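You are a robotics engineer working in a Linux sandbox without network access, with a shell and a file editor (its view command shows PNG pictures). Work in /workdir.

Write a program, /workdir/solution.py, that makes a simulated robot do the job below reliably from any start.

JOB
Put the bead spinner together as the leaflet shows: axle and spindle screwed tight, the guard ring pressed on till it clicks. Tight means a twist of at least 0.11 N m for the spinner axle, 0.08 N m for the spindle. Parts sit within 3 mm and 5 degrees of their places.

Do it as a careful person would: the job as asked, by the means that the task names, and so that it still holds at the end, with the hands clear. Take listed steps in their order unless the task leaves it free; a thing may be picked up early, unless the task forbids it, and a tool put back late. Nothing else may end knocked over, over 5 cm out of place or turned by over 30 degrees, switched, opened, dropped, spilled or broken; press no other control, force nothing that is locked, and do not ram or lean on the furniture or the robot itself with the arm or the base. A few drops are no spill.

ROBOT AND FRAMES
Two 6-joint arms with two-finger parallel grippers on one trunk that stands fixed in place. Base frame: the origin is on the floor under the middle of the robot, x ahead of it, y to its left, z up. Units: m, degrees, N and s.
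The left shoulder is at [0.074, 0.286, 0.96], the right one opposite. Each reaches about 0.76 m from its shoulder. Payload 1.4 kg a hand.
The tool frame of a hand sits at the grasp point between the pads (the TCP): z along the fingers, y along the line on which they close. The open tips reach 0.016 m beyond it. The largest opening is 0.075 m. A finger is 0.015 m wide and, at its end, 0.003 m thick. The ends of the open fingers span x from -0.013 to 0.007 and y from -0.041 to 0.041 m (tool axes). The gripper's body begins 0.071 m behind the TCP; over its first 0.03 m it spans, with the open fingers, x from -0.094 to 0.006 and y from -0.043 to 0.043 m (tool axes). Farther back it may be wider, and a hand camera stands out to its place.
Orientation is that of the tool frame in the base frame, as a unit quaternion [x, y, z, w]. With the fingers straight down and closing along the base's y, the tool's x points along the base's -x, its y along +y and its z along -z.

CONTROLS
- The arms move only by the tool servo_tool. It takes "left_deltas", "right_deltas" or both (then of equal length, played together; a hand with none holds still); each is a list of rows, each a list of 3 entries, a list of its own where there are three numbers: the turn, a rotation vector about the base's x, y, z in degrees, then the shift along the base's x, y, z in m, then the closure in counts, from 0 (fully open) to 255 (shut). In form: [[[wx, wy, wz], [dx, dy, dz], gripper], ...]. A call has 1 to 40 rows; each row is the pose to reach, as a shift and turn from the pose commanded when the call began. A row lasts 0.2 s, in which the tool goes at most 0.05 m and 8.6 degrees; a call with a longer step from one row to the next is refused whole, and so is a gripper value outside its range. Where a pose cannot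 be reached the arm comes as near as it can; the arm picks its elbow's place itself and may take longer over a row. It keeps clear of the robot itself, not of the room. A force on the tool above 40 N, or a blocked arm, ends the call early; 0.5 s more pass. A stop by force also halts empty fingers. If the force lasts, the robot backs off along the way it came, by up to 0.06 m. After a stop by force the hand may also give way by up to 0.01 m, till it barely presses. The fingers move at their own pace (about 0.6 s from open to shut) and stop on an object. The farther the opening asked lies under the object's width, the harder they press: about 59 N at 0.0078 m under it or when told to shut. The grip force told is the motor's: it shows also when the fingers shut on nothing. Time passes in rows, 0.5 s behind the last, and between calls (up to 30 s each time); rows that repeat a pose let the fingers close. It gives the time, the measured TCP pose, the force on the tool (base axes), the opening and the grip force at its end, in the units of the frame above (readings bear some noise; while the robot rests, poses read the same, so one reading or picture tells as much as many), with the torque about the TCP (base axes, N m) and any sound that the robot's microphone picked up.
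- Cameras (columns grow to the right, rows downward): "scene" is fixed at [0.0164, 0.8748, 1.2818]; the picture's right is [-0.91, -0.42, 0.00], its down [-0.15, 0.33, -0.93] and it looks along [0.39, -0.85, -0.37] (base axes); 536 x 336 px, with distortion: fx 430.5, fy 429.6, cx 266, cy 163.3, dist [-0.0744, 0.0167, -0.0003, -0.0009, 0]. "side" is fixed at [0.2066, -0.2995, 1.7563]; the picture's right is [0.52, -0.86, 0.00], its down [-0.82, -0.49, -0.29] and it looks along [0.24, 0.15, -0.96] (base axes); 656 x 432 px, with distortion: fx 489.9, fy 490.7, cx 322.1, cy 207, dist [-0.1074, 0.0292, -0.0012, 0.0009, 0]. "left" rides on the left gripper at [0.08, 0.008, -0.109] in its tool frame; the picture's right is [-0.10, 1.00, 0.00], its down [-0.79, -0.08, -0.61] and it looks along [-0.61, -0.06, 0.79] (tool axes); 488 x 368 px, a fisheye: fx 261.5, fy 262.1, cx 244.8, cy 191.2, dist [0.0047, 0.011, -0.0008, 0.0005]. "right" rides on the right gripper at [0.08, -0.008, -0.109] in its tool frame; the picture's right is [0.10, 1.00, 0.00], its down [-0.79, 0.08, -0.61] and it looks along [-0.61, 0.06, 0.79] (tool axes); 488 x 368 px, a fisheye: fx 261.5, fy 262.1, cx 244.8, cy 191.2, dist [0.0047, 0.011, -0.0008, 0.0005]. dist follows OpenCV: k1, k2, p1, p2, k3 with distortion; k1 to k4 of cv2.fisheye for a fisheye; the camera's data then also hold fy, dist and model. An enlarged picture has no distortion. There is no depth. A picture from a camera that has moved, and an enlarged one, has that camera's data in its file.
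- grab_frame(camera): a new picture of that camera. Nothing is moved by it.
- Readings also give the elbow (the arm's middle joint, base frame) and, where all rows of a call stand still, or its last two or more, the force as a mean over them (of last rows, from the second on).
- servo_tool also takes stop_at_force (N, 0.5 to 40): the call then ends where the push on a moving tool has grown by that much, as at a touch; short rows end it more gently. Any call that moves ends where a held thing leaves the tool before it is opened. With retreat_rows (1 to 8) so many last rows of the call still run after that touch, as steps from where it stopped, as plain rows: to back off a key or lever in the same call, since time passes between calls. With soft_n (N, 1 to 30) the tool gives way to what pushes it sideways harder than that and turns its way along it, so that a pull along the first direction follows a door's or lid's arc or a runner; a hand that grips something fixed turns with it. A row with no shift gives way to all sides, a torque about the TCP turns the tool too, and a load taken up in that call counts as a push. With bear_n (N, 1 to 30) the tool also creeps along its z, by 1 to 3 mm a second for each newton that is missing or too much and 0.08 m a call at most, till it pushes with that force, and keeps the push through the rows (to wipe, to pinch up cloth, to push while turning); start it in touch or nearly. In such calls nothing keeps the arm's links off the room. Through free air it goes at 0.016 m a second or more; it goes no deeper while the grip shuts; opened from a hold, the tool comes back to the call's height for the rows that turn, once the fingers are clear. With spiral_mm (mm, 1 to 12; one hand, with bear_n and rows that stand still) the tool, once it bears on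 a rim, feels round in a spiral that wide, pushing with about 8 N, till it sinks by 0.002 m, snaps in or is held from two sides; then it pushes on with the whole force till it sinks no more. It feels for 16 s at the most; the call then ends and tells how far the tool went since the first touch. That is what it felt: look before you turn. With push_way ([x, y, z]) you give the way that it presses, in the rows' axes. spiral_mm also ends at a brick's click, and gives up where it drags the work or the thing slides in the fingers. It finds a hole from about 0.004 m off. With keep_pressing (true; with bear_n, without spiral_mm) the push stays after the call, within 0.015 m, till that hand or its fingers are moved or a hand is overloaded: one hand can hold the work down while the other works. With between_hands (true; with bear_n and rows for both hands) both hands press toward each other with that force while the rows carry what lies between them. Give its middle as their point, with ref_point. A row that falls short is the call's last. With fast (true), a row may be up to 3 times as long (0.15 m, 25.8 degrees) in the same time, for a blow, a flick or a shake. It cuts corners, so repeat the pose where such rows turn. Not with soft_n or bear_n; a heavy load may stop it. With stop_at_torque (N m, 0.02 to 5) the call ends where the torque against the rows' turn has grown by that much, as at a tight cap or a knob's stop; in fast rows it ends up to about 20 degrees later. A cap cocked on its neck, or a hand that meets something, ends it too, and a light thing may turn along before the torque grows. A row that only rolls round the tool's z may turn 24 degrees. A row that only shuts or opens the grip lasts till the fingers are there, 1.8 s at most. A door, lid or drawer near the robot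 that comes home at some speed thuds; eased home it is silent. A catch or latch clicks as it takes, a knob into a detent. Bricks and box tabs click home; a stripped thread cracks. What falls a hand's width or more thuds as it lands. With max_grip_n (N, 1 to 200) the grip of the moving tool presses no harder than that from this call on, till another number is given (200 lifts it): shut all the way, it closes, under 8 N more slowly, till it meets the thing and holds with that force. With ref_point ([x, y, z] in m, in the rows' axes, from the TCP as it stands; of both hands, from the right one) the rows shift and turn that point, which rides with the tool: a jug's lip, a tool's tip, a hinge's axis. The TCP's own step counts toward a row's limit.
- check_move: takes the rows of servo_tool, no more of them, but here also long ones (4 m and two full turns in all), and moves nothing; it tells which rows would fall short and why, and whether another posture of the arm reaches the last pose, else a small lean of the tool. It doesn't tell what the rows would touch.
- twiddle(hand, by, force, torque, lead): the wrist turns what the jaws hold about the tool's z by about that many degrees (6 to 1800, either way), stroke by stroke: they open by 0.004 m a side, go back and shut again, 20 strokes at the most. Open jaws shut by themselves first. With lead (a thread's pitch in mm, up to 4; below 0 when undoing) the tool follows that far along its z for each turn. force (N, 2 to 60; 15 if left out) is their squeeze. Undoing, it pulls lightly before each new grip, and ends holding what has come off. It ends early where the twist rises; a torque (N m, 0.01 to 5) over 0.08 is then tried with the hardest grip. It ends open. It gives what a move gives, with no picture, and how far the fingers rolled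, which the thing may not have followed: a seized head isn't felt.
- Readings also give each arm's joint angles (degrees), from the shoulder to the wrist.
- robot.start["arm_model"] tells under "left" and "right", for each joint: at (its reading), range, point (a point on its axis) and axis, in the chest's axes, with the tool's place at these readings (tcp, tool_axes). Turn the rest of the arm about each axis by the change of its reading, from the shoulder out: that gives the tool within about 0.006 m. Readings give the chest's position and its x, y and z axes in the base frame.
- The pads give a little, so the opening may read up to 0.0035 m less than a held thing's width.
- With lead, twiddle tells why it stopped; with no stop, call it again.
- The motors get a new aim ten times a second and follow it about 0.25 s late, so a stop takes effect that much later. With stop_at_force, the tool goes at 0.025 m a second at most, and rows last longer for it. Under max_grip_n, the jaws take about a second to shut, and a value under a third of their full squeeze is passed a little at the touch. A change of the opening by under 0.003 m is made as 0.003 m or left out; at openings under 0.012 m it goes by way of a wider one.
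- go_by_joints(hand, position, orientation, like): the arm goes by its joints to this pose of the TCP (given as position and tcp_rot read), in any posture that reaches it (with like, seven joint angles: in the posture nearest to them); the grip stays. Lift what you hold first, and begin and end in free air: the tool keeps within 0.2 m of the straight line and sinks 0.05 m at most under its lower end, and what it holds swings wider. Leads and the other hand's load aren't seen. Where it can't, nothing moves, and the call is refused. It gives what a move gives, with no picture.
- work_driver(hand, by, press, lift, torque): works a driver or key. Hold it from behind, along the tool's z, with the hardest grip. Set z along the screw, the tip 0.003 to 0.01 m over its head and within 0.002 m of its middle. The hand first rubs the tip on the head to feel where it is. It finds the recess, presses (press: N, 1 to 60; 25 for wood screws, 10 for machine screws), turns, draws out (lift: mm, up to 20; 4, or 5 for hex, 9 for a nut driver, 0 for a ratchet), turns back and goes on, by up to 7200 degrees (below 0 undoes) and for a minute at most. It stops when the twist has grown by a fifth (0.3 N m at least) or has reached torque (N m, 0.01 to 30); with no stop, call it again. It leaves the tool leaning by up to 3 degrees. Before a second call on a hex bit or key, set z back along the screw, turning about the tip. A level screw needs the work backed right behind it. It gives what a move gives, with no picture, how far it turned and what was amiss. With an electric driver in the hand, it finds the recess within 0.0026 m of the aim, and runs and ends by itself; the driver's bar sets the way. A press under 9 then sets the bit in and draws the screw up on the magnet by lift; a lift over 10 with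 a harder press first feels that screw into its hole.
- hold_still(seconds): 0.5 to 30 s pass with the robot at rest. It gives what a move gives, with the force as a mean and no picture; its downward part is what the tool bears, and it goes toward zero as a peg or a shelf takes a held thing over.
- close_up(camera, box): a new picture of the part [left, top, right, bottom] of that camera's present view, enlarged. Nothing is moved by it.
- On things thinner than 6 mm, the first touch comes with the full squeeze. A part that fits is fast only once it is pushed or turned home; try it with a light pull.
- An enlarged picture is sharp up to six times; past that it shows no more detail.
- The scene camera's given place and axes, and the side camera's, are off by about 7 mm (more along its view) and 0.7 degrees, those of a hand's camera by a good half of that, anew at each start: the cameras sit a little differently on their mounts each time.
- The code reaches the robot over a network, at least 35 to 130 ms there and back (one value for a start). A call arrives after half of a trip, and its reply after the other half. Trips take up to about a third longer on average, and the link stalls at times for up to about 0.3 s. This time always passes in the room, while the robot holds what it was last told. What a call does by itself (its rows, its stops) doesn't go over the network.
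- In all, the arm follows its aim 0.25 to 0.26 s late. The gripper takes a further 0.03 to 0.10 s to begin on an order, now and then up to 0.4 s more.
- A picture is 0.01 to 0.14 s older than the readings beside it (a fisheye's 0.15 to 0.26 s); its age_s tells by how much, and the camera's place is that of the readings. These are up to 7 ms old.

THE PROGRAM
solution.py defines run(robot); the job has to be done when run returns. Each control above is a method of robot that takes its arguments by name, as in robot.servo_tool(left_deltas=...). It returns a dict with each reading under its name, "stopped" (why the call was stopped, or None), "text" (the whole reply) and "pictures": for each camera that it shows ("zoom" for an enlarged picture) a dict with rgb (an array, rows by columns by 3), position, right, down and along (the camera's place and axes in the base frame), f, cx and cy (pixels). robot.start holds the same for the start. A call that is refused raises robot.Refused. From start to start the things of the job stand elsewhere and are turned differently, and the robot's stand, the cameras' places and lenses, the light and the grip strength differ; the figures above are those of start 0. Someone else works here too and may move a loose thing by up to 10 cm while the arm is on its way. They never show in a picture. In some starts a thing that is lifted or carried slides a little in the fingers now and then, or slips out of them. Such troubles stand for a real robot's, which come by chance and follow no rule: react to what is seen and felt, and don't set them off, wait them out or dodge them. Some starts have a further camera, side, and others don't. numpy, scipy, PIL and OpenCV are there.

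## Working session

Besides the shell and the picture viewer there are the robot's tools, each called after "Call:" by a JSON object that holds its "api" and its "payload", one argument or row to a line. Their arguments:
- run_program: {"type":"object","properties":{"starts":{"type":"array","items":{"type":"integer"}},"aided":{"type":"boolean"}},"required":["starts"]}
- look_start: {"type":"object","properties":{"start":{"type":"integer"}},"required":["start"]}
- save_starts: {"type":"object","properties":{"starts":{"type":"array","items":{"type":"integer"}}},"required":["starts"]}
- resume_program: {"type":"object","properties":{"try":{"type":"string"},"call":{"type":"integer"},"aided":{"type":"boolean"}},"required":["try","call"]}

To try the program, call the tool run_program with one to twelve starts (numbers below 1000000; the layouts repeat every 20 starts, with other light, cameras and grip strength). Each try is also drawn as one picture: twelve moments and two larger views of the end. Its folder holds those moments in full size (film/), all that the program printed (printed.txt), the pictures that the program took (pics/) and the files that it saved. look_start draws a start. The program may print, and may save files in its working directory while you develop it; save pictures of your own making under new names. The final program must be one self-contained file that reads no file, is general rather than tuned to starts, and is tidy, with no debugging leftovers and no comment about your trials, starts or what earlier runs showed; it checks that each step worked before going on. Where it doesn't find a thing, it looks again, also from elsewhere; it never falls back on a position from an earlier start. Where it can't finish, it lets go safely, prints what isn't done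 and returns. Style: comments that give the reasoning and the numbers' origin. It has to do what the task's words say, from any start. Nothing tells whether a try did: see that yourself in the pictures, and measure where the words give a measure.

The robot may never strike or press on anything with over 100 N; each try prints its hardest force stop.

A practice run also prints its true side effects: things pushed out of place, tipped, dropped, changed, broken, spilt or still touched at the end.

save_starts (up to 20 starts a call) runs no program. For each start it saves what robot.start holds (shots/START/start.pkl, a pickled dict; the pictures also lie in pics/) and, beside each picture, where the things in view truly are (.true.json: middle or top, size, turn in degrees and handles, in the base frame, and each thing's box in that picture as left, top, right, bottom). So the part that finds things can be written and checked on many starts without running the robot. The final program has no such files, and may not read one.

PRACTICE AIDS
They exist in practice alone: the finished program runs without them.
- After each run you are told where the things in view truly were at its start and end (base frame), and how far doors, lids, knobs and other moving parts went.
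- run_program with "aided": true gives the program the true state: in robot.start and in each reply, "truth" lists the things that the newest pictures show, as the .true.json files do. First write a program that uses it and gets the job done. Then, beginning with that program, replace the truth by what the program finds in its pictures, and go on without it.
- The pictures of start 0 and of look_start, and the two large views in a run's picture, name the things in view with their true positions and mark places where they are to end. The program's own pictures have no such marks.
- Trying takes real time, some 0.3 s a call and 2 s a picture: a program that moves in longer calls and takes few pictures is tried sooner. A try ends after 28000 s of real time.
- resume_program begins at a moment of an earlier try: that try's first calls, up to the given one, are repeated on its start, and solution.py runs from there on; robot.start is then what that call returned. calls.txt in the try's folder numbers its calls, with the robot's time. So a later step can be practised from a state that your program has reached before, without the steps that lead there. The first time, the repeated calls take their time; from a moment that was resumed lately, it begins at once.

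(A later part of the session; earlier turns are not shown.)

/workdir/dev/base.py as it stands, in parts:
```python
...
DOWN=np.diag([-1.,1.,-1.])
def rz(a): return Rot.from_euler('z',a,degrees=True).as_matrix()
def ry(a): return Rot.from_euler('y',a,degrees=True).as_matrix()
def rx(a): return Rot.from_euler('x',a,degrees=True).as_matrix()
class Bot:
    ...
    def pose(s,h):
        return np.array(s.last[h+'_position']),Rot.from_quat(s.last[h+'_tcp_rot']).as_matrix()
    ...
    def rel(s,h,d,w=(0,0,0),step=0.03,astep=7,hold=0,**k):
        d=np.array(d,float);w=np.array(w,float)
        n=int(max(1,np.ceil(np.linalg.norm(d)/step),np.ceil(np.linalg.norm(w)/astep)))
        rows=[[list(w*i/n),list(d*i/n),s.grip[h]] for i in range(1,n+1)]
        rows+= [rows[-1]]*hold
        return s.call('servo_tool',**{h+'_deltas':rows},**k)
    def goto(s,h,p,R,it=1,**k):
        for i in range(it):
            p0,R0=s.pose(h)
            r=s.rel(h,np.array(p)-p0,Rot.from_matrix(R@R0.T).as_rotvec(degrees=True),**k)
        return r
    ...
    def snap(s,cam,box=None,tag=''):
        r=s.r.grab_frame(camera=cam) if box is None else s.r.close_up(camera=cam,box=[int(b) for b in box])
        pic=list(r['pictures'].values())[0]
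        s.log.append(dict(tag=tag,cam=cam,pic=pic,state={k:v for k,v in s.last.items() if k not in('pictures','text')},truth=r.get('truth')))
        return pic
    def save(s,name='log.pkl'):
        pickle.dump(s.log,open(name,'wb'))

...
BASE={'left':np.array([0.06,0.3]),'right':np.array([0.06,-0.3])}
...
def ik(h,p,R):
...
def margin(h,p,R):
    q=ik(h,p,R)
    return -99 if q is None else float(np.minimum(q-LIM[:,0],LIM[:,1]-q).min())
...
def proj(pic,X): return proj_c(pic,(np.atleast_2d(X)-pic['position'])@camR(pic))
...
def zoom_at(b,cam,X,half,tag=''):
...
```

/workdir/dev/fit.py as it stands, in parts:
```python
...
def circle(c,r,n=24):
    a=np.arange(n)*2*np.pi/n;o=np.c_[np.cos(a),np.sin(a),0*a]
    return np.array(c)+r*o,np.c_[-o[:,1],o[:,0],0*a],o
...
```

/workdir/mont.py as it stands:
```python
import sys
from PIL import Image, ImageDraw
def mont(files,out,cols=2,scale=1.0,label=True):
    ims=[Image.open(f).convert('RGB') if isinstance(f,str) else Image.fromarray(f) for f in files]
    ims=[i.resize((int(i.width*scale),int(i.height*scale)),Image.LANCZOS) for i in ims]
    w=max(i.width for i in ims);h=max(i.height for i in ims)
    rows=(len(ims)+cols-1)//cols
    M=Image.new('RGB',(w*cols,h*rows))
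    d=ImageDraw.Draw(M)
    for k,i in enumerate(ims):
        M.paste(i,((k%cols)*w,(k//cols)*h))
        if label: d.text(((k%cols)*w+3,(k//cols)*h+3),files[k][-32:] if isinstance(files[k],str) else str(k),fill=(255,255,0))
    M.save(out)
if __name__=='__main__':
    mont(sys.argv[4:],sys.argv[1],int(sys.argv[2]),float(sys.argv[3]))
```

Call:
{"api": "run_program", "payload": {
  "starts": [10],
  "aided": true
}}

```text
start 10: the program ran to its end; ended at 51 s after 54 calls; force stops 0; side effects: none; picture: runs/005_start10/film.png
truly, at the start (base frame, m): spinner foot middle [0.464, -0.097, 0.75], turned -87.0 degrees; ball bearing middle [0.388, -0.274, 0.768], turned 91.0 degrees; ball bearing middle [0.304, -0.276, 0.768], turned 91.0 degrees; spacer sleeve middle [0.346, -0.275, 0.773], turned 91.0 degrees; spinner bowl middle [0.459, 0.086, 0.77], turned 88.0 degrees; beading needle middle [0.476, -0.275, 0.796], turned 111.0 degrees; spinner axle middle [0.335, -0.083, 0.753], turned -11.0 degrees; guard ring middle [0.331, 0.064, 0.752], turned -84.0 degrees; spindle middle [0.296, -0.159, 0.75], turned -178.0 degrees; peg block middle [0.394, -0.274, 0.755], turned -89.0 degrees; brake cheek middle [0.358, -0.465, 0.774], turned -93.0 degrees; plain cheek middle [0.428, -0.465, 0.771], turned -86.0 degrees; coil bridge middle [0.503, -0.425, 0.779], turned 3.0 degrees; leaflet middle [0.64, -0.075, 0.873], turned -90.0 degrees; brake cheek middle [0.358, -0.545, 0.774], turned -87.0 degrees; plain cheek middle [0.428, -0.545, 0.771], turned -94.0 degrees
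truly, at the end (base frame, m): spinner foot middle [0.464, -0.097, 0.75], turned -87.0 degrees; ball bearing middle [0.388, -0.274, 0.768], turned 91.0 degrees; ball bearing middle [0.304, -0.276, 0.768], turned 91.0 degrees; spacer sleeve middle [0.346, -0.275, 0.773], turned 91.0 degrees; spinner bowl middle [0.459, 0.086, 0.77], turned 88.0 degrees; beading needle middle [0.476, -0.275, 0.796], turned 111.0 degrees; spinner axle middle [0.335, -0.083, 0.753], turned -11.0 degrees; guard ring middle [0.331, 0.064, 0.752], turned -84.0 degrees; spindle middle [0.296, -0.159, 0.75], turned -178.0 degrees; brake cheek middle [0.358, -0.465, 0.774], turned -93.0 degrees; plain cheek middle [0.428, -0.465, 0.771], turned -86.0 degrees; brake cheek middle [0.358, -0.545, 0.774], turned -87.0 degrees; plain cheek middle [0.428, -0.545, 0.771], turned -94.0 degrees; peg block middle [0.394, -0.274, 0.755], turned -89.0 degrees; coil bridge middle [0.503, -0.425, 0.779], turned 3.0 degrees; leaflet middle [0.64, -0.075, 0.873], turned -90.0 degrees
axle 33
axle 32
spindle 43
spindle 46
bearing 50
sleeve 49
needle 53
needle 50
hole 18
ring 39
ring 48
bowl 15
bowl 60
```

```bash
cd /workdir; cat > show.py <<'EOF'
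import sys,pickle,glob
from mont import mont
run,out,cols,sc=sys.argv[1:5]
L=pickle.load(open(glob.glob(f'runs/{run}*/log.pkl')[0],'rb'))
idx=eval(sys.argv[5]) if len(sys.argv)>5 else range(len(L))
print([(i,L[i]['tag']) for i in idx])
mont([L[i]['pic']['rgb'] for i in idx],out,int(cols),float(sc))
EOF
python3 show.py 005 v/p1.png 4 1.0 "range(1,26,2)"
```

```text
[(1, 'axle'), (3, 'axle'), (5, 'spindle'), (7, 'spindle'), (9, 'bearing'), (11, 'sleeve'), (13, 'needle'), (15, 'needle'), (17, 'hole'), (19, 'ring'), (21, 'ring'), (23, 'bowl'), (25, 'bowl')]
```

View /workdir/v/p1.png

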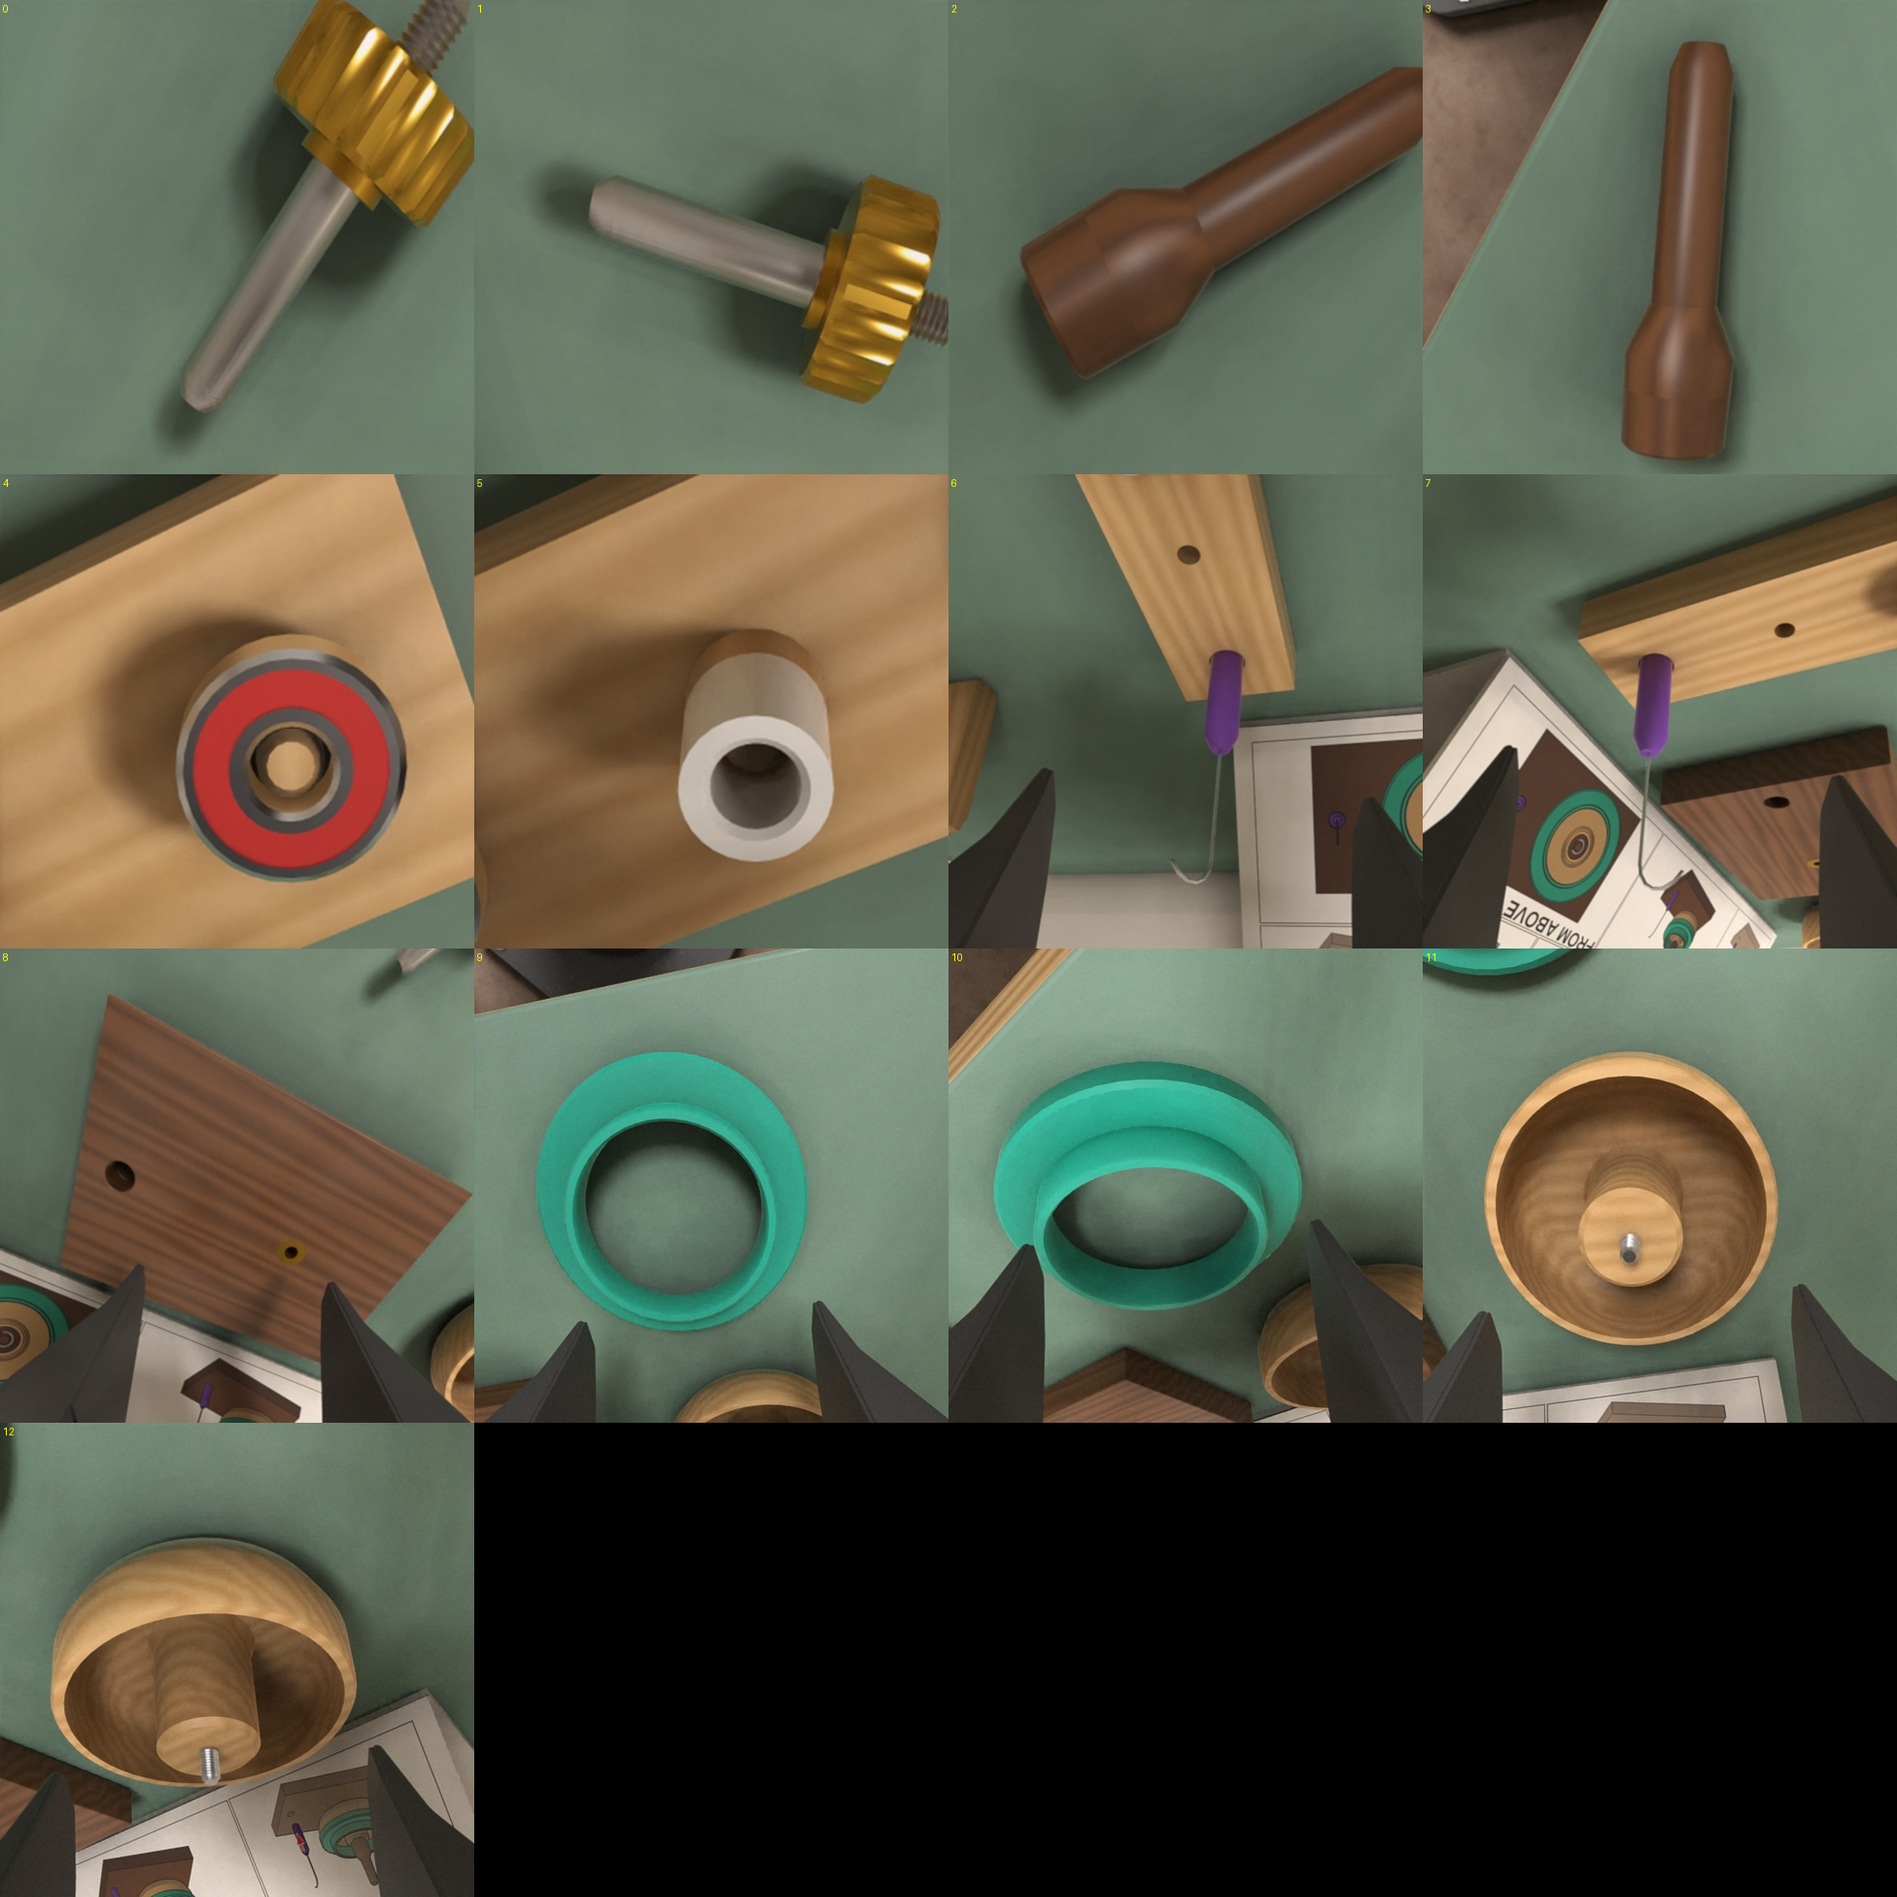

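```bash
cd /workdir; cat >> dev/base.py <<'EOF'
def fk(h,q):
    s=1 if h=='right' else -1
    pitch=q[1]+q[2]+q[3]-180
    W=np.array([0.02,0,0.96])+ry(q[1])@[0,0,.264]+ry(q[1]+q[2]-90)@[.245,0,.06]+ry(pitch)@[0,0,-.074]
    R=rz(s*q[0])@ry(pitch)@rx(s*(90-q[4]))@DOWN@rz(s*q[5])
    return np.r_[BASE[h],0]+rz(s*q[0])@W+R@[0.044,0,0.1663],R
def lean(az,th): return rz(az)@ry(-th)@DOWN
EOF
cat > dev/t.py <<'EOF'
exec(open('dev/base.py').read())
for h in BASE:
    p,R=[0.4,0.1,0.85],rx(20)@ry(-10)@DOWN; pp,RR=fk(h,ik(h,p,R)); print(pp,abs(RR-R).max())
for z in(0.79,0.885):
  for d in(0.42,0.50,0.55,0.58,0.61):
    s=''
    for th in(0,10,20,30,35,40,50,60):
        ok=[a for a in range(0,120,2) if (lambda q:q is not None and q[2]>22 and margin('right',[0.06+d,-0.3,z],lean(a,th))>4)(ik('right',[0.06+d,-0.3,z],lean(a,th)))]
        s+=f' {th}:{(ok[0],ok[-1]) if ok else "-"}'
    print(z,d,s)
EOF
python3 dev/t.py
cat > dev/e4.py <<'EOF'
def run(robot):
    b=Bot(robot); h='right'
    b.goto('left',[0.28,0.42,0.96],DOWN,step=0.045)
    rec=[]
    cp,cR=b.pose(h)
    def go(p,R,tag,**k):
        nonlocal cp,cR
        r=b.rel(h,p-cp,Rot.from_matrix(R@cR.T).as_rotvec(degrees=True),**k); cp,cR=np.array(p),R
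        rec.append((tag,cp,cR,*b.pose(h),b.last[h+'_joint angles'],b.last[h+'_wrist_force'],b.last[h+'_wrist_torque'],r['t'],r['stopped']))
    P=np.array([0.54,-0.06,0.83]);R=lean(28,33)
    go(P,R,'start');go(P,R,'still',hold=10)
    q0=ik(h,P,R)
    for j in range(6):
        st=0.3 if j<3 else 0.6
        for k in(1,2,3,4,3,2,1,0,-1,-2,-3,-4,-3,-2,-1,0):
            q=q0.copy();q[j]+=k*st; go(*fk(h,q),f'j{j}')
    for k in range(12): go(P-[0,0,.002*k],R,'down')
    go(P,R,'up');go(P,R,'still',hold=20)
    pickle.dump(rec,open('rec.pkl','wb'))
EOF
cat dev/base.py dev/e4.py > solution.py
```

```text
[0.4  0.1  0.85] 4.996003610813204e-16
[0.4  0.1  0.85] 2.498001805406602e-16
0.79 0.42  0:(0, 118) 10:(0, 114) 20:(0, 110) 30:(0, 104) 35:(0, 102) 40:(0, 98) 50:(0, 92) 60:(0, 86)
0.79 0.5  0:(50, 118) 10:(0, 114) 20:(0, 110) 30:(0, 102) 35:(0, 98) 40:(0, 94) 50:(0, 90) 60:(0, 84)
0.79 0.55  0:- 10:- 20:(0, 58) 30:(0, 72) 35:(0, 74) 40:(0, 76) 50:(0, 76) 60:(0, 76)
0.79 0.58  0:- 10:- 20:- 30:(0, 52) 35:(0, 58) 40:(0, 62) 50:(0, 68) 60:(0, 70)
0.79 0.61  0:- 10:- 20:- 30:(0, 16) 35:(0, 38) 40:(0, 48) 50:(0, 58) 60:(0, 62)
0.885 0.42  0:(0, 118) 10:(0, 114) 20:(0, 110) 30:(0, 104) 35:(0, 102) 40:(0, 98) 50:(0, 92) 60:(0, 86)
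0.885 0.5  0:(94, 118) 10:(0, 78) 20:(0, 84) 30:(0, 84) 35:(0, 84) 40:(0, 84) 50:(0, 82) 60:(0, 80)
0.885 0.55  0:- 10:- 20:- 30:(0, 58) 35:(0, 64) 40:(0, 66) 50:(0, 70) 60:(0, 72)
0.885 0.58  0:- 10:- 20:- 30:(0, 30) 35:(0, 46) 40:(0, 54) 50:(0, 62) 60:(0, 66)
0.885 0.61  0:- 10:- 20:- 30:- 35:(0, 16) 40:(0, 36) 50:(0, 52) 60:(0, 60)
```

Call:
{"api": "run_program", "payload": {
  "starts": [0]
}}

```text
start 0: the program ran to its end; ended at 98 s after 113 calls; force stops 0; side effects: none; picture: runs/006_start0/film.png
truly, at the start (base frame, m): spinner foot middle [0.55, -0.082, 0.75], turned -90.0 degrees; ball bearing middle [0.482, -0.247, 0.768], turned 85.0 degrees; ball bearing middle [0.398, -0.24, 0.768], turned 85.0 degrees; spacer sleeve middle [0.44, -0.244, 0.773], turned 85.0 degrees; spinner bowl middle [0.546, 0.103, 0.77], turned 86.0 degrees; beading needle middle [0.569, -0.257, 0.796], turned 105.0 degrees; spinner axle middle [0.556, -0.364, 0.753], turned 120.0 degrees; guard ring middle [0.397, 0.102, 0.752], turned 81.0 degrees; spindle middle [0.393, -0.148, 0.75], turned 144.0 degrees; brake cheek middle [0.458, -0.545, 0.774], turned -87.0 degrees; seed bead dish middle [0.433, -0.67, 0.753], turned 90.0 degrees; brake cheek middle [0.458, -0.465, 0.774], turned -93.0 degrees; plain cheek middle [0.528, -0.545, 0.771], turned -94.0 degrees; plain cheek middle [0.528, -0.465, 0.771], turned -86.0 degrees; warp spool middle [0.433, -0.87, 0.758], turned 90.0 degrees; coil bridge middle [0.603, -0.535, 0.779], turned -3.0 degrees
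truly, at the end (base frame, m): spinner foot middle [0.55, -0.082, 0.75], turned -90.0 degrees; ball bearing middle [0.482, -0.247, 0.768], turned 85.0 degrees; ball bearing middle [0.398, -0.24, 0.768], turned 85.0 degrees; spacer sleeve middle [0.44, -0.244, 0.773], turned 85.0 degrees; spinner bowl middle [0.546, 0.103, 0.77], turned 86.0 degrees; beading needle middle [0.569, -0.257, 0.796], turned 105.0 degrees; spinner axle middle [0.556, -0.364, 0.753], turned 120.0 degrees; guard ring middle [0.397, 0.102, 0.752], turned 81.0 degrees; spindle middle [0.393, -0.148, 0.75], turned 144.0 degrees; peg block middle [0.488, -0.248, 0.755], turned -95.0 degrees; leaflet middle [0.746, -0.124, 0.873], turned -89.0 degrees; coil bridge middle [0.603, -0.425, 0.779], turned 3.0 degrees; plain cheek middle [0.528, -0.465, 0.771], turned -86.0 degrees; brake cheek middle [0.458, -0.465, 0.774], turned -93.0 degrees
```

```bash
cd /workdir; cat > dev/t.py <<'EOF'
exec(open('dev/base.py').read())
import glob
rec=pickle.load(open(glob.glob('runs/006*/rec.pkl')[0],'rb'));h='right'
q0=ik(h,rec[0][1],rec[0][2]);print(q0)
for j in range(6):
    e=[r for r in rec if r[0]==f'j{j}']
    print(j,'cmd',np.round([ik(h,r[1],r[2])[j]-q0[j] for r in e],2));print('  got',np.round([ik(h,r[3],r[4])[j]-q0[j] for r in e],2))
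for r in rec:
    if r[0][0]!='j': print(r[0],np.round((r[3]-r[1])*1e3,1),np.round(ik(h,r[3],r[4])-ik(h,r[1],r[2]),2),r[6],r[7],r[8])
EOF
python3 dev/t.py
```

```text
[26.4056 45.188  79.6128 22.2094 89.1317 -1.3373]
0 cmd [ 0.3  0.6  0.9  1.2  0.9  0.6  0.3  0.  -0.3 -0.6 -0.9 -1.2 -0.9 -0.6 -0.3  0. ]
  got [ 0.14  0.5   0.63  1.04  0.83  0.75  0.4   0.1  -0.21 -0.5  -0.8  -1.13 -0.89 -0.71 -0.52 -0.11]
1 cmd [ 0.3  0.6  0.9  1.2  0.9  0.6  0.3 -0.  -0.3 -0.6 -0.9 -1.2 -0.9 -0.6 -0.3 -0. ]
  got [ 0.09  0.26  0.39  1.05  0.91  0.84  0.91  0.7   0.39 -0.06 -0.49 -0.47 -0.48 -0.57 -0.51 -0.29]
2 cmd [ 0.3  0.6  0.9  1.2  0.9  0.6  0.3  0.  -0.3 -0.6 -0.9 -1.2 -0.9 -0.6 -0.3  0. ]
  got [ 0.25  0.89  0.86  1.05  1.24  0.63  0.45  0.39 -0.37 -0.4  -0.84 -1.3  -1.06 -0.59 -0.62 -0.09]
3 cmd [ 0.6  1.2  1.8  2.4  1.8  1.2  0.6 -0.  -0.6 -1.2 -1.8 -2.4 -1.8 -1.2 -0.6 -0. ]
  got [ 0.07  1.22  1.5   2.05  2.01  1.11  0.85  0.22 -0.73 -1.02 -1.46 -2.64 -1.96 -1.82 -1.11 -0.69]
4 cmd [ 0.6  1.2  1.8  2.4  1.8  1.2  0.6  0.  -0.6 -1.2 -1.8 -2.4 -1.8 -1.2 -0.6  0. ]
  got [ 0.4   0.88  1.39  2.02  1.9   1.41  0.92  0.33 -0.17 -1.05 -1.34 -2.16 -2.04 -1.39 -0.95 -0.49]
5 cmd [ 0.6  1.2  1.8  2.4  1.8  1.2  0.6 -0.  -0.6 -1.2 -1.8 -2.4 -1.8 -1.2 -0.6 -0. ]
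  got [ 0.32  0.88  1.6   2.19  2.04  1.58  0.67  0.3  -0.5  -0.87 -1.27 -2.28 -2.02 -1.5  -1.02 -0.43]
start [-1.1 -1.4 -0.5] [-0.16 -0.21  0.45 -0.1  -0.3  -0.2 ] [-7.4, -2.8, -0.3] [0.0, -0.02, -0.01] 7.2
still [-0.7 -0.8  0.2] [-0.11 -0.13  0.14  0.13 -0.27 -0.17] [-1.1, -1.4, 1.0] [0.02, 0.05, 0.02] 9.9
down [ 0.2 -1.  -0.2] [-0.06  0.04 -0.08  0.15  0.04 -0.43] [0.4, 1.0, -0.1] [-0.04, -0.01, 0.02] 84.0
down [ 0.5 -0.4  1.8] [-0.03 -0.21 -0.01  0.06 -0.01 -0.42] [1.1, -0.1, 1.6] [-0.03, -0.02, 0.01] 84.8
down [ 0.8 -0.1  3.4] [-0.01 -0.34 -0.12  0.2   0.02 -0.4 ] [0.3, 0.2, 0.3] [-0.04, 0.0, 0.03] 85.6
down [ 1.3 -0.2  3.6] [-0.04 -0.35 -0.11  0.09  0.03 -0.43] [-1.1, -0.9, 1.8] [-0.02, 0.04, 0.04] 86.3
down [1.6 0.1 4.3] [-0.03 -0.25 -0.51  0.49  0.01 -0.42] [-0.6, -0.2, 0.6] [-0.02, 0.0, 0.0] 87.1
down [1.7 0.3 4.6] [-0.01 -0.24 -0.59  0.57  0.02 -0.41] [0.3, 0.8, -0.1] [-0.05, 0.02, -0.01] 87.8
down [ 0.7 -0.2  3.1] [-0.01 -0.35 -0.02  0.11  0.02 -0.41] [1.0, 0.2, 0.3] [-0.05, 0.01, 0.0] 88.6
down [1.6 0.  4.4] [-0.03 -0.35 -0.29  0.28  0.03 -0.43] [-1.1, -0.6, 1.2] [-0.08, 0.02, 0.0] 89.3
down [0.9 0.3 4.1] [ 0.04 -0.44 -0.06  0.14  0.07 -0.37] [0.6, -0.4, 0.7] [0.0, 0.04, 0.04] 90.1
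down [ 1.  -0.1  3.3] [-0.02 -0.31 -0.14  0.2   0.02 -0.41] [-1.4, -0.4, 1.1] [0.01, 0.01, -0.01] 90.9
down [1.4 0.2 3.8] [-0.01 -0.26 -0.37  0.37  0.02 -0.4 ] [-0.5, -0.2, 0.8] [-0.06, 0.0, 0.0] 91.6
down [ 1.9 -0.1  4.2] [-0.07 -0.23 -0.51  0.49 -0.01 -0.45] [-0.7, -0.6, 0.5] [-0.03, 0.01, -0.04] 92.4
up [-2.2 -2.  -8.6] [-0.06  0.82  0.25 -0.11 -0.   -0.37] [-1.2, -1.6, -1.3] [0.02, -0.05, -0.01] 93.1
still [-2.  -1.8 -8.3] [-0.05  0.85  0.12 -0.01  0.   -0.36] [0.7, -0.1, -1.4] [-0.01, -0.01, -0.01] 97.9
```

```bash
cd /workdir; cat > dev/e5.py <<'EOF'
def run(robot):
    b=Bot(robot)
    b.goto('right',[0.36,-0.10,0.93],DOWN,step=0.045,it=2)
    R=lean(-90,54);p=np.array([0.38,0.02,0.98]);print(margin('left',p,R))
    b.goto('left',[0.33,0.1,0.98],R,step=0.045);b.goto('left',p,R,it=2)
    b.snap('left');zoom_at(b,'left',np.array([0.385,-0.1,0.98]),90);zoom_at(b,'left',np.array([0.36,-0.1,0.93]),35)
    b.goto('right',[0.38,-0.10,0.93],rz(90)@DOWN,step=0.045,it=2)
    b.snap('left');zoom_at(b,'left',np.array([0.385,-0.1,0.98]),90)
    b.grip['right']=200;b.rel('right',[0,0,0],hold=3);print(b.last['right_gripper_width'])
    zoom_at(b,'left',np.array([0.385,-0.1,0.98]),90)
    for g in(0,50,100,150,200,230,255):
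        b.grip['right']=g;b.rel('right',[0,0,0],hold=3);print(g,b.last['right_gripper_width'],b.last['right_grip_force'],b.last['right_position'])
    b.save()
EOF
cat dev/base.py dev/e5.py > solution.py
```

```text
(no output)
```

Call:
{"api": "run_program", "payload": {
  "starts": [4],
  "aided": true
}}

```text
start 4: the program ran to its end; ended at 24 s after 21 calls; force stops 0; side effects: none; picture: runs/007_start4/film.png
truly, at the start (base frame, m): spinner foot middle [0.536, -0.102, 0.75], turned -92.0 degrees; ball bearing middle [0.512, -0.23, 0.768], turned 90.0 degrees; ball bearing middle [0.428, -0.23, 0.768], turned 90.0 degrees; spacer sleeve middle [0.47, -0.23, 0.773], turned 90.0 degrees; spinner bowl middle [0.567, 0.113, 0.77], turned 92.0 degrees; beading needle middle [0.599, -0.232, 0.796], turned 110.0 degrees; spinner axle middle [0.484, -0.325, 0.753], turned -15.0 degrees; guard ring middle [0.441, 0.07, 0.752], turned 86.0 degrees; spindle middle [0.388, -0.294, 0.75], turned 162.0 degrees; peg block middle [0.518, -0.23, 0.755], turned -90.0 degrees; brake cheek middle [0.458, -0.465, 0.774], turned -93.0 degrees; plain cheek middle [0.528, -0.465, 0.771], turned -86.0 degrees; brake cheek middle [0.458, -0.545, 0.774], turned -87.0 degrees; coil bridge middle [0.603, -0.425, 0.779], turned 3.0 degrees; plain cheek middle [0.528, -0.545, 0.771], turned -94.0 degrees
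truly, at the end (base frame, m): spinner foot middle [0.536, -0.102, 0.75], turned -92.0 degrees; ball bearing middle [0.512, -0.23, 0.768], turned 90.0 degrees; ball bearing middle [0.428, -0.23, 0.768], turned 90.0 degrees; spacer sleeve middle [0.47, -0.23, 0.773], turned 90.0 degrees; spinner bowl middle [0.567, 0.113, 0.77], turned 92.0 degrees; beading needle middle [0.599, -0.232, 0.796], turned 110.0 degrees; spinner axle middle [0.484, -0.325, 0.753], turned -15.0 degrees; guard ring middle [0.441, 0.07, 0.752], turned 86.0 degrees; spindle middle [0.388, -0.294, 0.75], turned 162.0 degrees; peg block middle [0.518, -0.23, 0.755], turned -90.0 degrees; leaflet middle [0.747, -0.07, 0.873], turned -90.0 degrees; brake cheek middle [0.458, -0.465, 0.774], turned -93.0 degrees; coil bridge middle [0.603, -0.425, 0.779], turned 3.0 degrees; plain cheek middle [0.528, -0.465, 0.771], turned -86.0 degrees
42.50165729798239
0.0161
0 0.0745 0.2 [0.3728, -0.0999, 0.9292]
50 0.0605 0.1 [0.3729, -0.0999, 0.9292]
100 0.0458 0.1 [0.3729, -0.0999, 0.9292]
150 0.0308 0.1 [0.3729, -0.0999, 0.9292]
200 0.0168 0.0 [0.3729, -0.0998, 0.9292]
230 0.0073 0.1 [0.373, -0.0998, 0.9292]
255 0.0 38.1 [0.373, -0.0998, 0.9292]
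```

```bash
cd /workdir; cat > dev/t.py <<'EOF'
exec(open('dev/base.py').read())
import glob,sys; sys.path.insert(0,'.'); from mont import mont
L=pickle.load(open(glob.glob('runs/007*/log.pkl')[0],'rb'));ims=[]
for i,e in enumerate(L):
    s=e['state'];p=np.array(s['right_position']);R=Rot.from_quat(s['right_tcp_rot']).as_matrix();pic=e['pic']
    im=(255*(pic['rgb']/255.)**0.7).astype(np.uint8).copy()
    for a in np.arange(-.10,.101,.01):
        for z in np.arange(-.2,.021,.01):
            X=p+R@([a,0,z] if i<3 else [0,a,z]);u=proj(pic,X)[0]
            cv2.circle(im,(int(u[0]),int(u[1])),3 if abs(a)+abs(z)<1e-6 else 1,(255,0,0) if round(a*100)%5==0 and round(z*100)%5==0 else (0,255,255),-1)
    ims.append(im)
mont(ims,'v/g.png',3,1.0)
EOF
python3 dev/t.py
```

```text
(no output)
```

View /workdir/v/g.png

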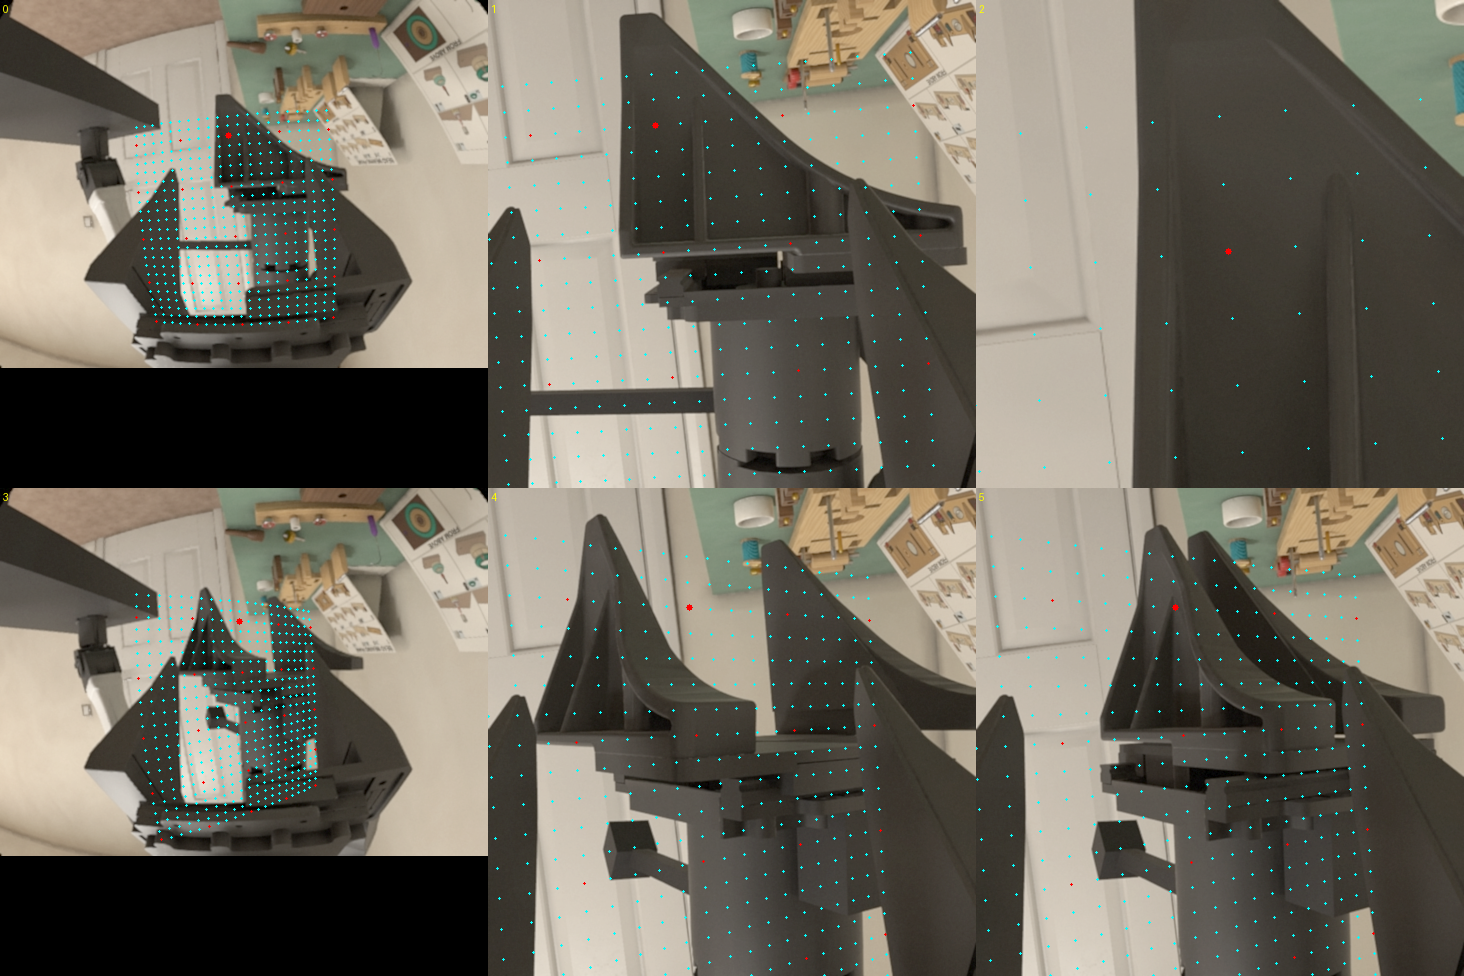

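```bash
cd /workdir; cat > dev/t.py <<'EOF'
exec(open('dev/base.py').read())
import glob,sys,json; sys.path.insert(0,'.'); from mont import mont
H=np.zeros((300,300));crops=[]
for s in range(20):
    st=pickle.load(open(f'shots/{s}/start.pkl','rb'));line=''
    for h in BASE:
        pic=st['pictures'][h];rgb=cv2.GaussianBlur(pic['rgb'].astype(np.float32),(0,0),1)+3
        a=np.log(rgb[...,0]/rgb[...,1]);b=np.log(rgb[...,2]/rgb[...,1])
        m=(a<-0.06)&(a>-0.5)&(rgb[...,1]>50);ta,tb=np.median(a[m]),np.median(b[m])
        f=(slice(320,350),slice(200,290));
        p=np.array(st[h+'_position']);R=np.array(st['arm_model'][h]['tool_axes']).T
        line+=f' | {h[0]} {m.mean():.2f} tab {ta:.2f} {tb:.2f} G{np.median(rgb[...,1][m]):.0f} fing {np.median(a[f]):.2f} {np.median(b[f]):.2f} G{np.median(rgb[...,1][f]):.0f} f{pic["f"]:.0f} {pic["rgb"].shape[1]} {np.round(R.T@(pic["position"]-p)*1e3)}'
        ok=rgb.max(2)>50
        H+=np.histogram2d((b-tb)[ok],(a-ta)[ok],300,[[-2,2],[-2,2]])[0]
        if s<8: crops.append(cv2.resize(pic['rgb'],(244,184),interpolation=cv2.INTER_AREA))
    print(s,line)
im=np.log1p(H);im=(255*im/im.max()).astype(np.uint8);im=cv2.cvtColor(cv2.resize(im,(600,600),interpolation=cv2.INTER_NEAREST),cv2.COLOR_GRAY2RGB)
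im[::75,::3]=(255,0,0);im[::3,::75]=(255,0,0)
mont(crops,'v/c0.png',4,1,False);from PIL import Image
mont([im,np.array(Image.open('v/c0.png'))],'v/c1.png',2,0.8)
EOF
python3 dev/t.py
```

```text
0  | l 0.11 tab -0.15 -0.25 G109 fing 0.08 -0.11 G52 f262 488 [  81.    7. -110.] | r 0.18 tab -0.19 -0.22 G104 fing 0.03 -0.09 G50 f262 488 [  80.   -9. -109.]
1  | l 0.18 tab -0.16 -0.23 G88 fing 0.08 -0.12 G33 f262 488 [  81.    9. -109.] | r 0.20 tab -0.16 -0.23 G82 fing 0.10 -0.16 G26 f262 488 [  81.   -8. -109.]
2  | l 0.23 tab -0.12 -0.22 G86 fing 0.12 -0.10 G43 f262 488 [  79.    8. -109.] | r 0.36 tab -0.21 -0.15 G98 fing 0.01 -0.02 G44 f262 488 [  80.   -7. -109.]
3  | l 0.19 tab -0.13 -0.25 G105 fing 0.11 -0.14 G40 f262 488 [  79.    9. -109.] | r 0.26 tab -0.15 -0.21 G84 fing 0.08 -0.09 G33 f262 488 [  80.   -7. -109.]
4  | l 0.12 tab -0.16 -0.23 G107 fing 0.07 -0.09 G50 f262 488 [  81.    7. -109.] | r 0.18 tab -0.14 -0.22 G106 fing 0.08 -0.08 G54 f262 488 [  80.   -8. -110.]
5  | l 0.14 tab -0.15 -0.24 G101 fing 0.07 -0.11 G48 f262 488 [  80.    9. -109.] | r 0.25 tab -0.16 -0.24 G95 fing 0.06 -0.12 G43 f262 488 [  81.   -8. -109.]
6  | l 0.23 tab -0.15 -0.12 G90 fing 0.08 -0.00 G44 f262 488 [  82.    7. -109.] | r 0.30 tab -0.16 -0.16 G86 fing 0.07 -0.06 G53 f262 488 [  80.   -9. -109.]
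7  | l 0.17 tab -0.18 -0.19 G99 fing 0.06 -0.08 G39 f262 488 [  80.    7. -109.] | r 0.24 tab -0.19 -0.18 G104 fing 0.04 -0.08 G41 f262 488 [  80.   -8. -109.]
8  | l 0.17 tab -0.20 -0.18 G100 fing 0.03 -0.05 G37 f262 488 [  81.    8. -110.] | r 0.17 tab -0.24 -0.17 G91 fing -0.01 -0.07 G31 f262 488 [  80.   -8. -109.]
9  | l 0.23 tab -0.17 -0.18 G105 fing 0.07 -0.07 G39 f262 488 [  81.    7. -109.] | r 0.25 tab -0.20 -0.16 G85 fing 0.03 -0.02 G35 f262 488 [  80.   -9. -109.]
10  | l 0.17 tab -0.18 -0.16 G111 fing 0.05 -0.03 G49 f262 488 [  79.    6. -109.] | r 0.30 tab -0.16 -0.17 G105 fing 0.07 -0.05 G44 f262 488 [  79.   -8. -109.]
11  | l 0.23 tab -0.18 -0.18 G94 fing 0.05 -0.05 G46 f262 488 [  81.    7. -109.] | r 0.33 tab -0.15 -0.25 G84 fing 0.08 -0.14 G37 f262 488 [  80.   -9. -109.]
12  | l 0.15 tab -0.17 -0.21 G87 fing 0.07 -0.08 G39 f262 488 [  78.    8. -110.] | r 0.18 tab -0.19 -0.19 G84 fing 0.04 -0.07 G39 f262 488 [  80.   -7. -109.]
13  | l 0.16 tab -0.21 -0.19 G87 fing 0.02 -0.06 G40 f262 488 [  82.    8. -109.] | r 0.25 tab -0.21 -0.18 G82 fing 0.02 -0.05 G37 f262 488 [  81.   -9. -109.]
14  | l 0.18 tab -0.18 -0.18 G108 fing 0.04 -0.05 G44 f262 488 [  82.    8. -110.] | r 0.30 tab -0.19 -0.21 G96 fing 0.03 -0.09 G44 f262 488 [  80.   -9. -109.]
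15  | l 0.12 tab -0.22 -0.15 G91 fing 0.01 -0.04 G50 f262 488 [  80.    7. -109.] | r 0.21 tab -0.23 -0.15 G82 fing -0.01 -0.02 G39 f262 488 [  79.   -8. -109.]
16  | l 0.22 tab -0.15 -0.20 G101 fing 0.09 -0.09 G34 f262 488 [  81.    8. -109.] | r 0.29 tab -0.25 -0.14 G78 fing -0.03 -0.00 G32 f262 488 [  81.   -8. -109.]
17  | l 0.12 tab -0.21 -0.14 G88 fing 0.01 0.01 G40 f262 488 [  81.    7. -109.] | r 0.24 tab -0.18 -0.16 G82 fing 0.05 -0.03 G42 f262 488 [  80.   -8. -109.]
18  | l 0.18 tab -0.17 -0.22 G93 fing 0.06 -0.09 G45 f262 488 [  79.    7. -110.] | r 0.31 tab -0.15 -0.21 G99 fing 0.08 -0.10 G43 f262 488 [  79.   -7. -109.]
19  | l 0.11 tab -0.13 -0.24 G90 fing 0.09 -0.10 G41 f262 488 [  79.    7. -109.] | r 0.17 tab -0.16 -0.18 G94 fing 0.05 -0.04 G45 f262 488 [  81.   -8. -108.]
```

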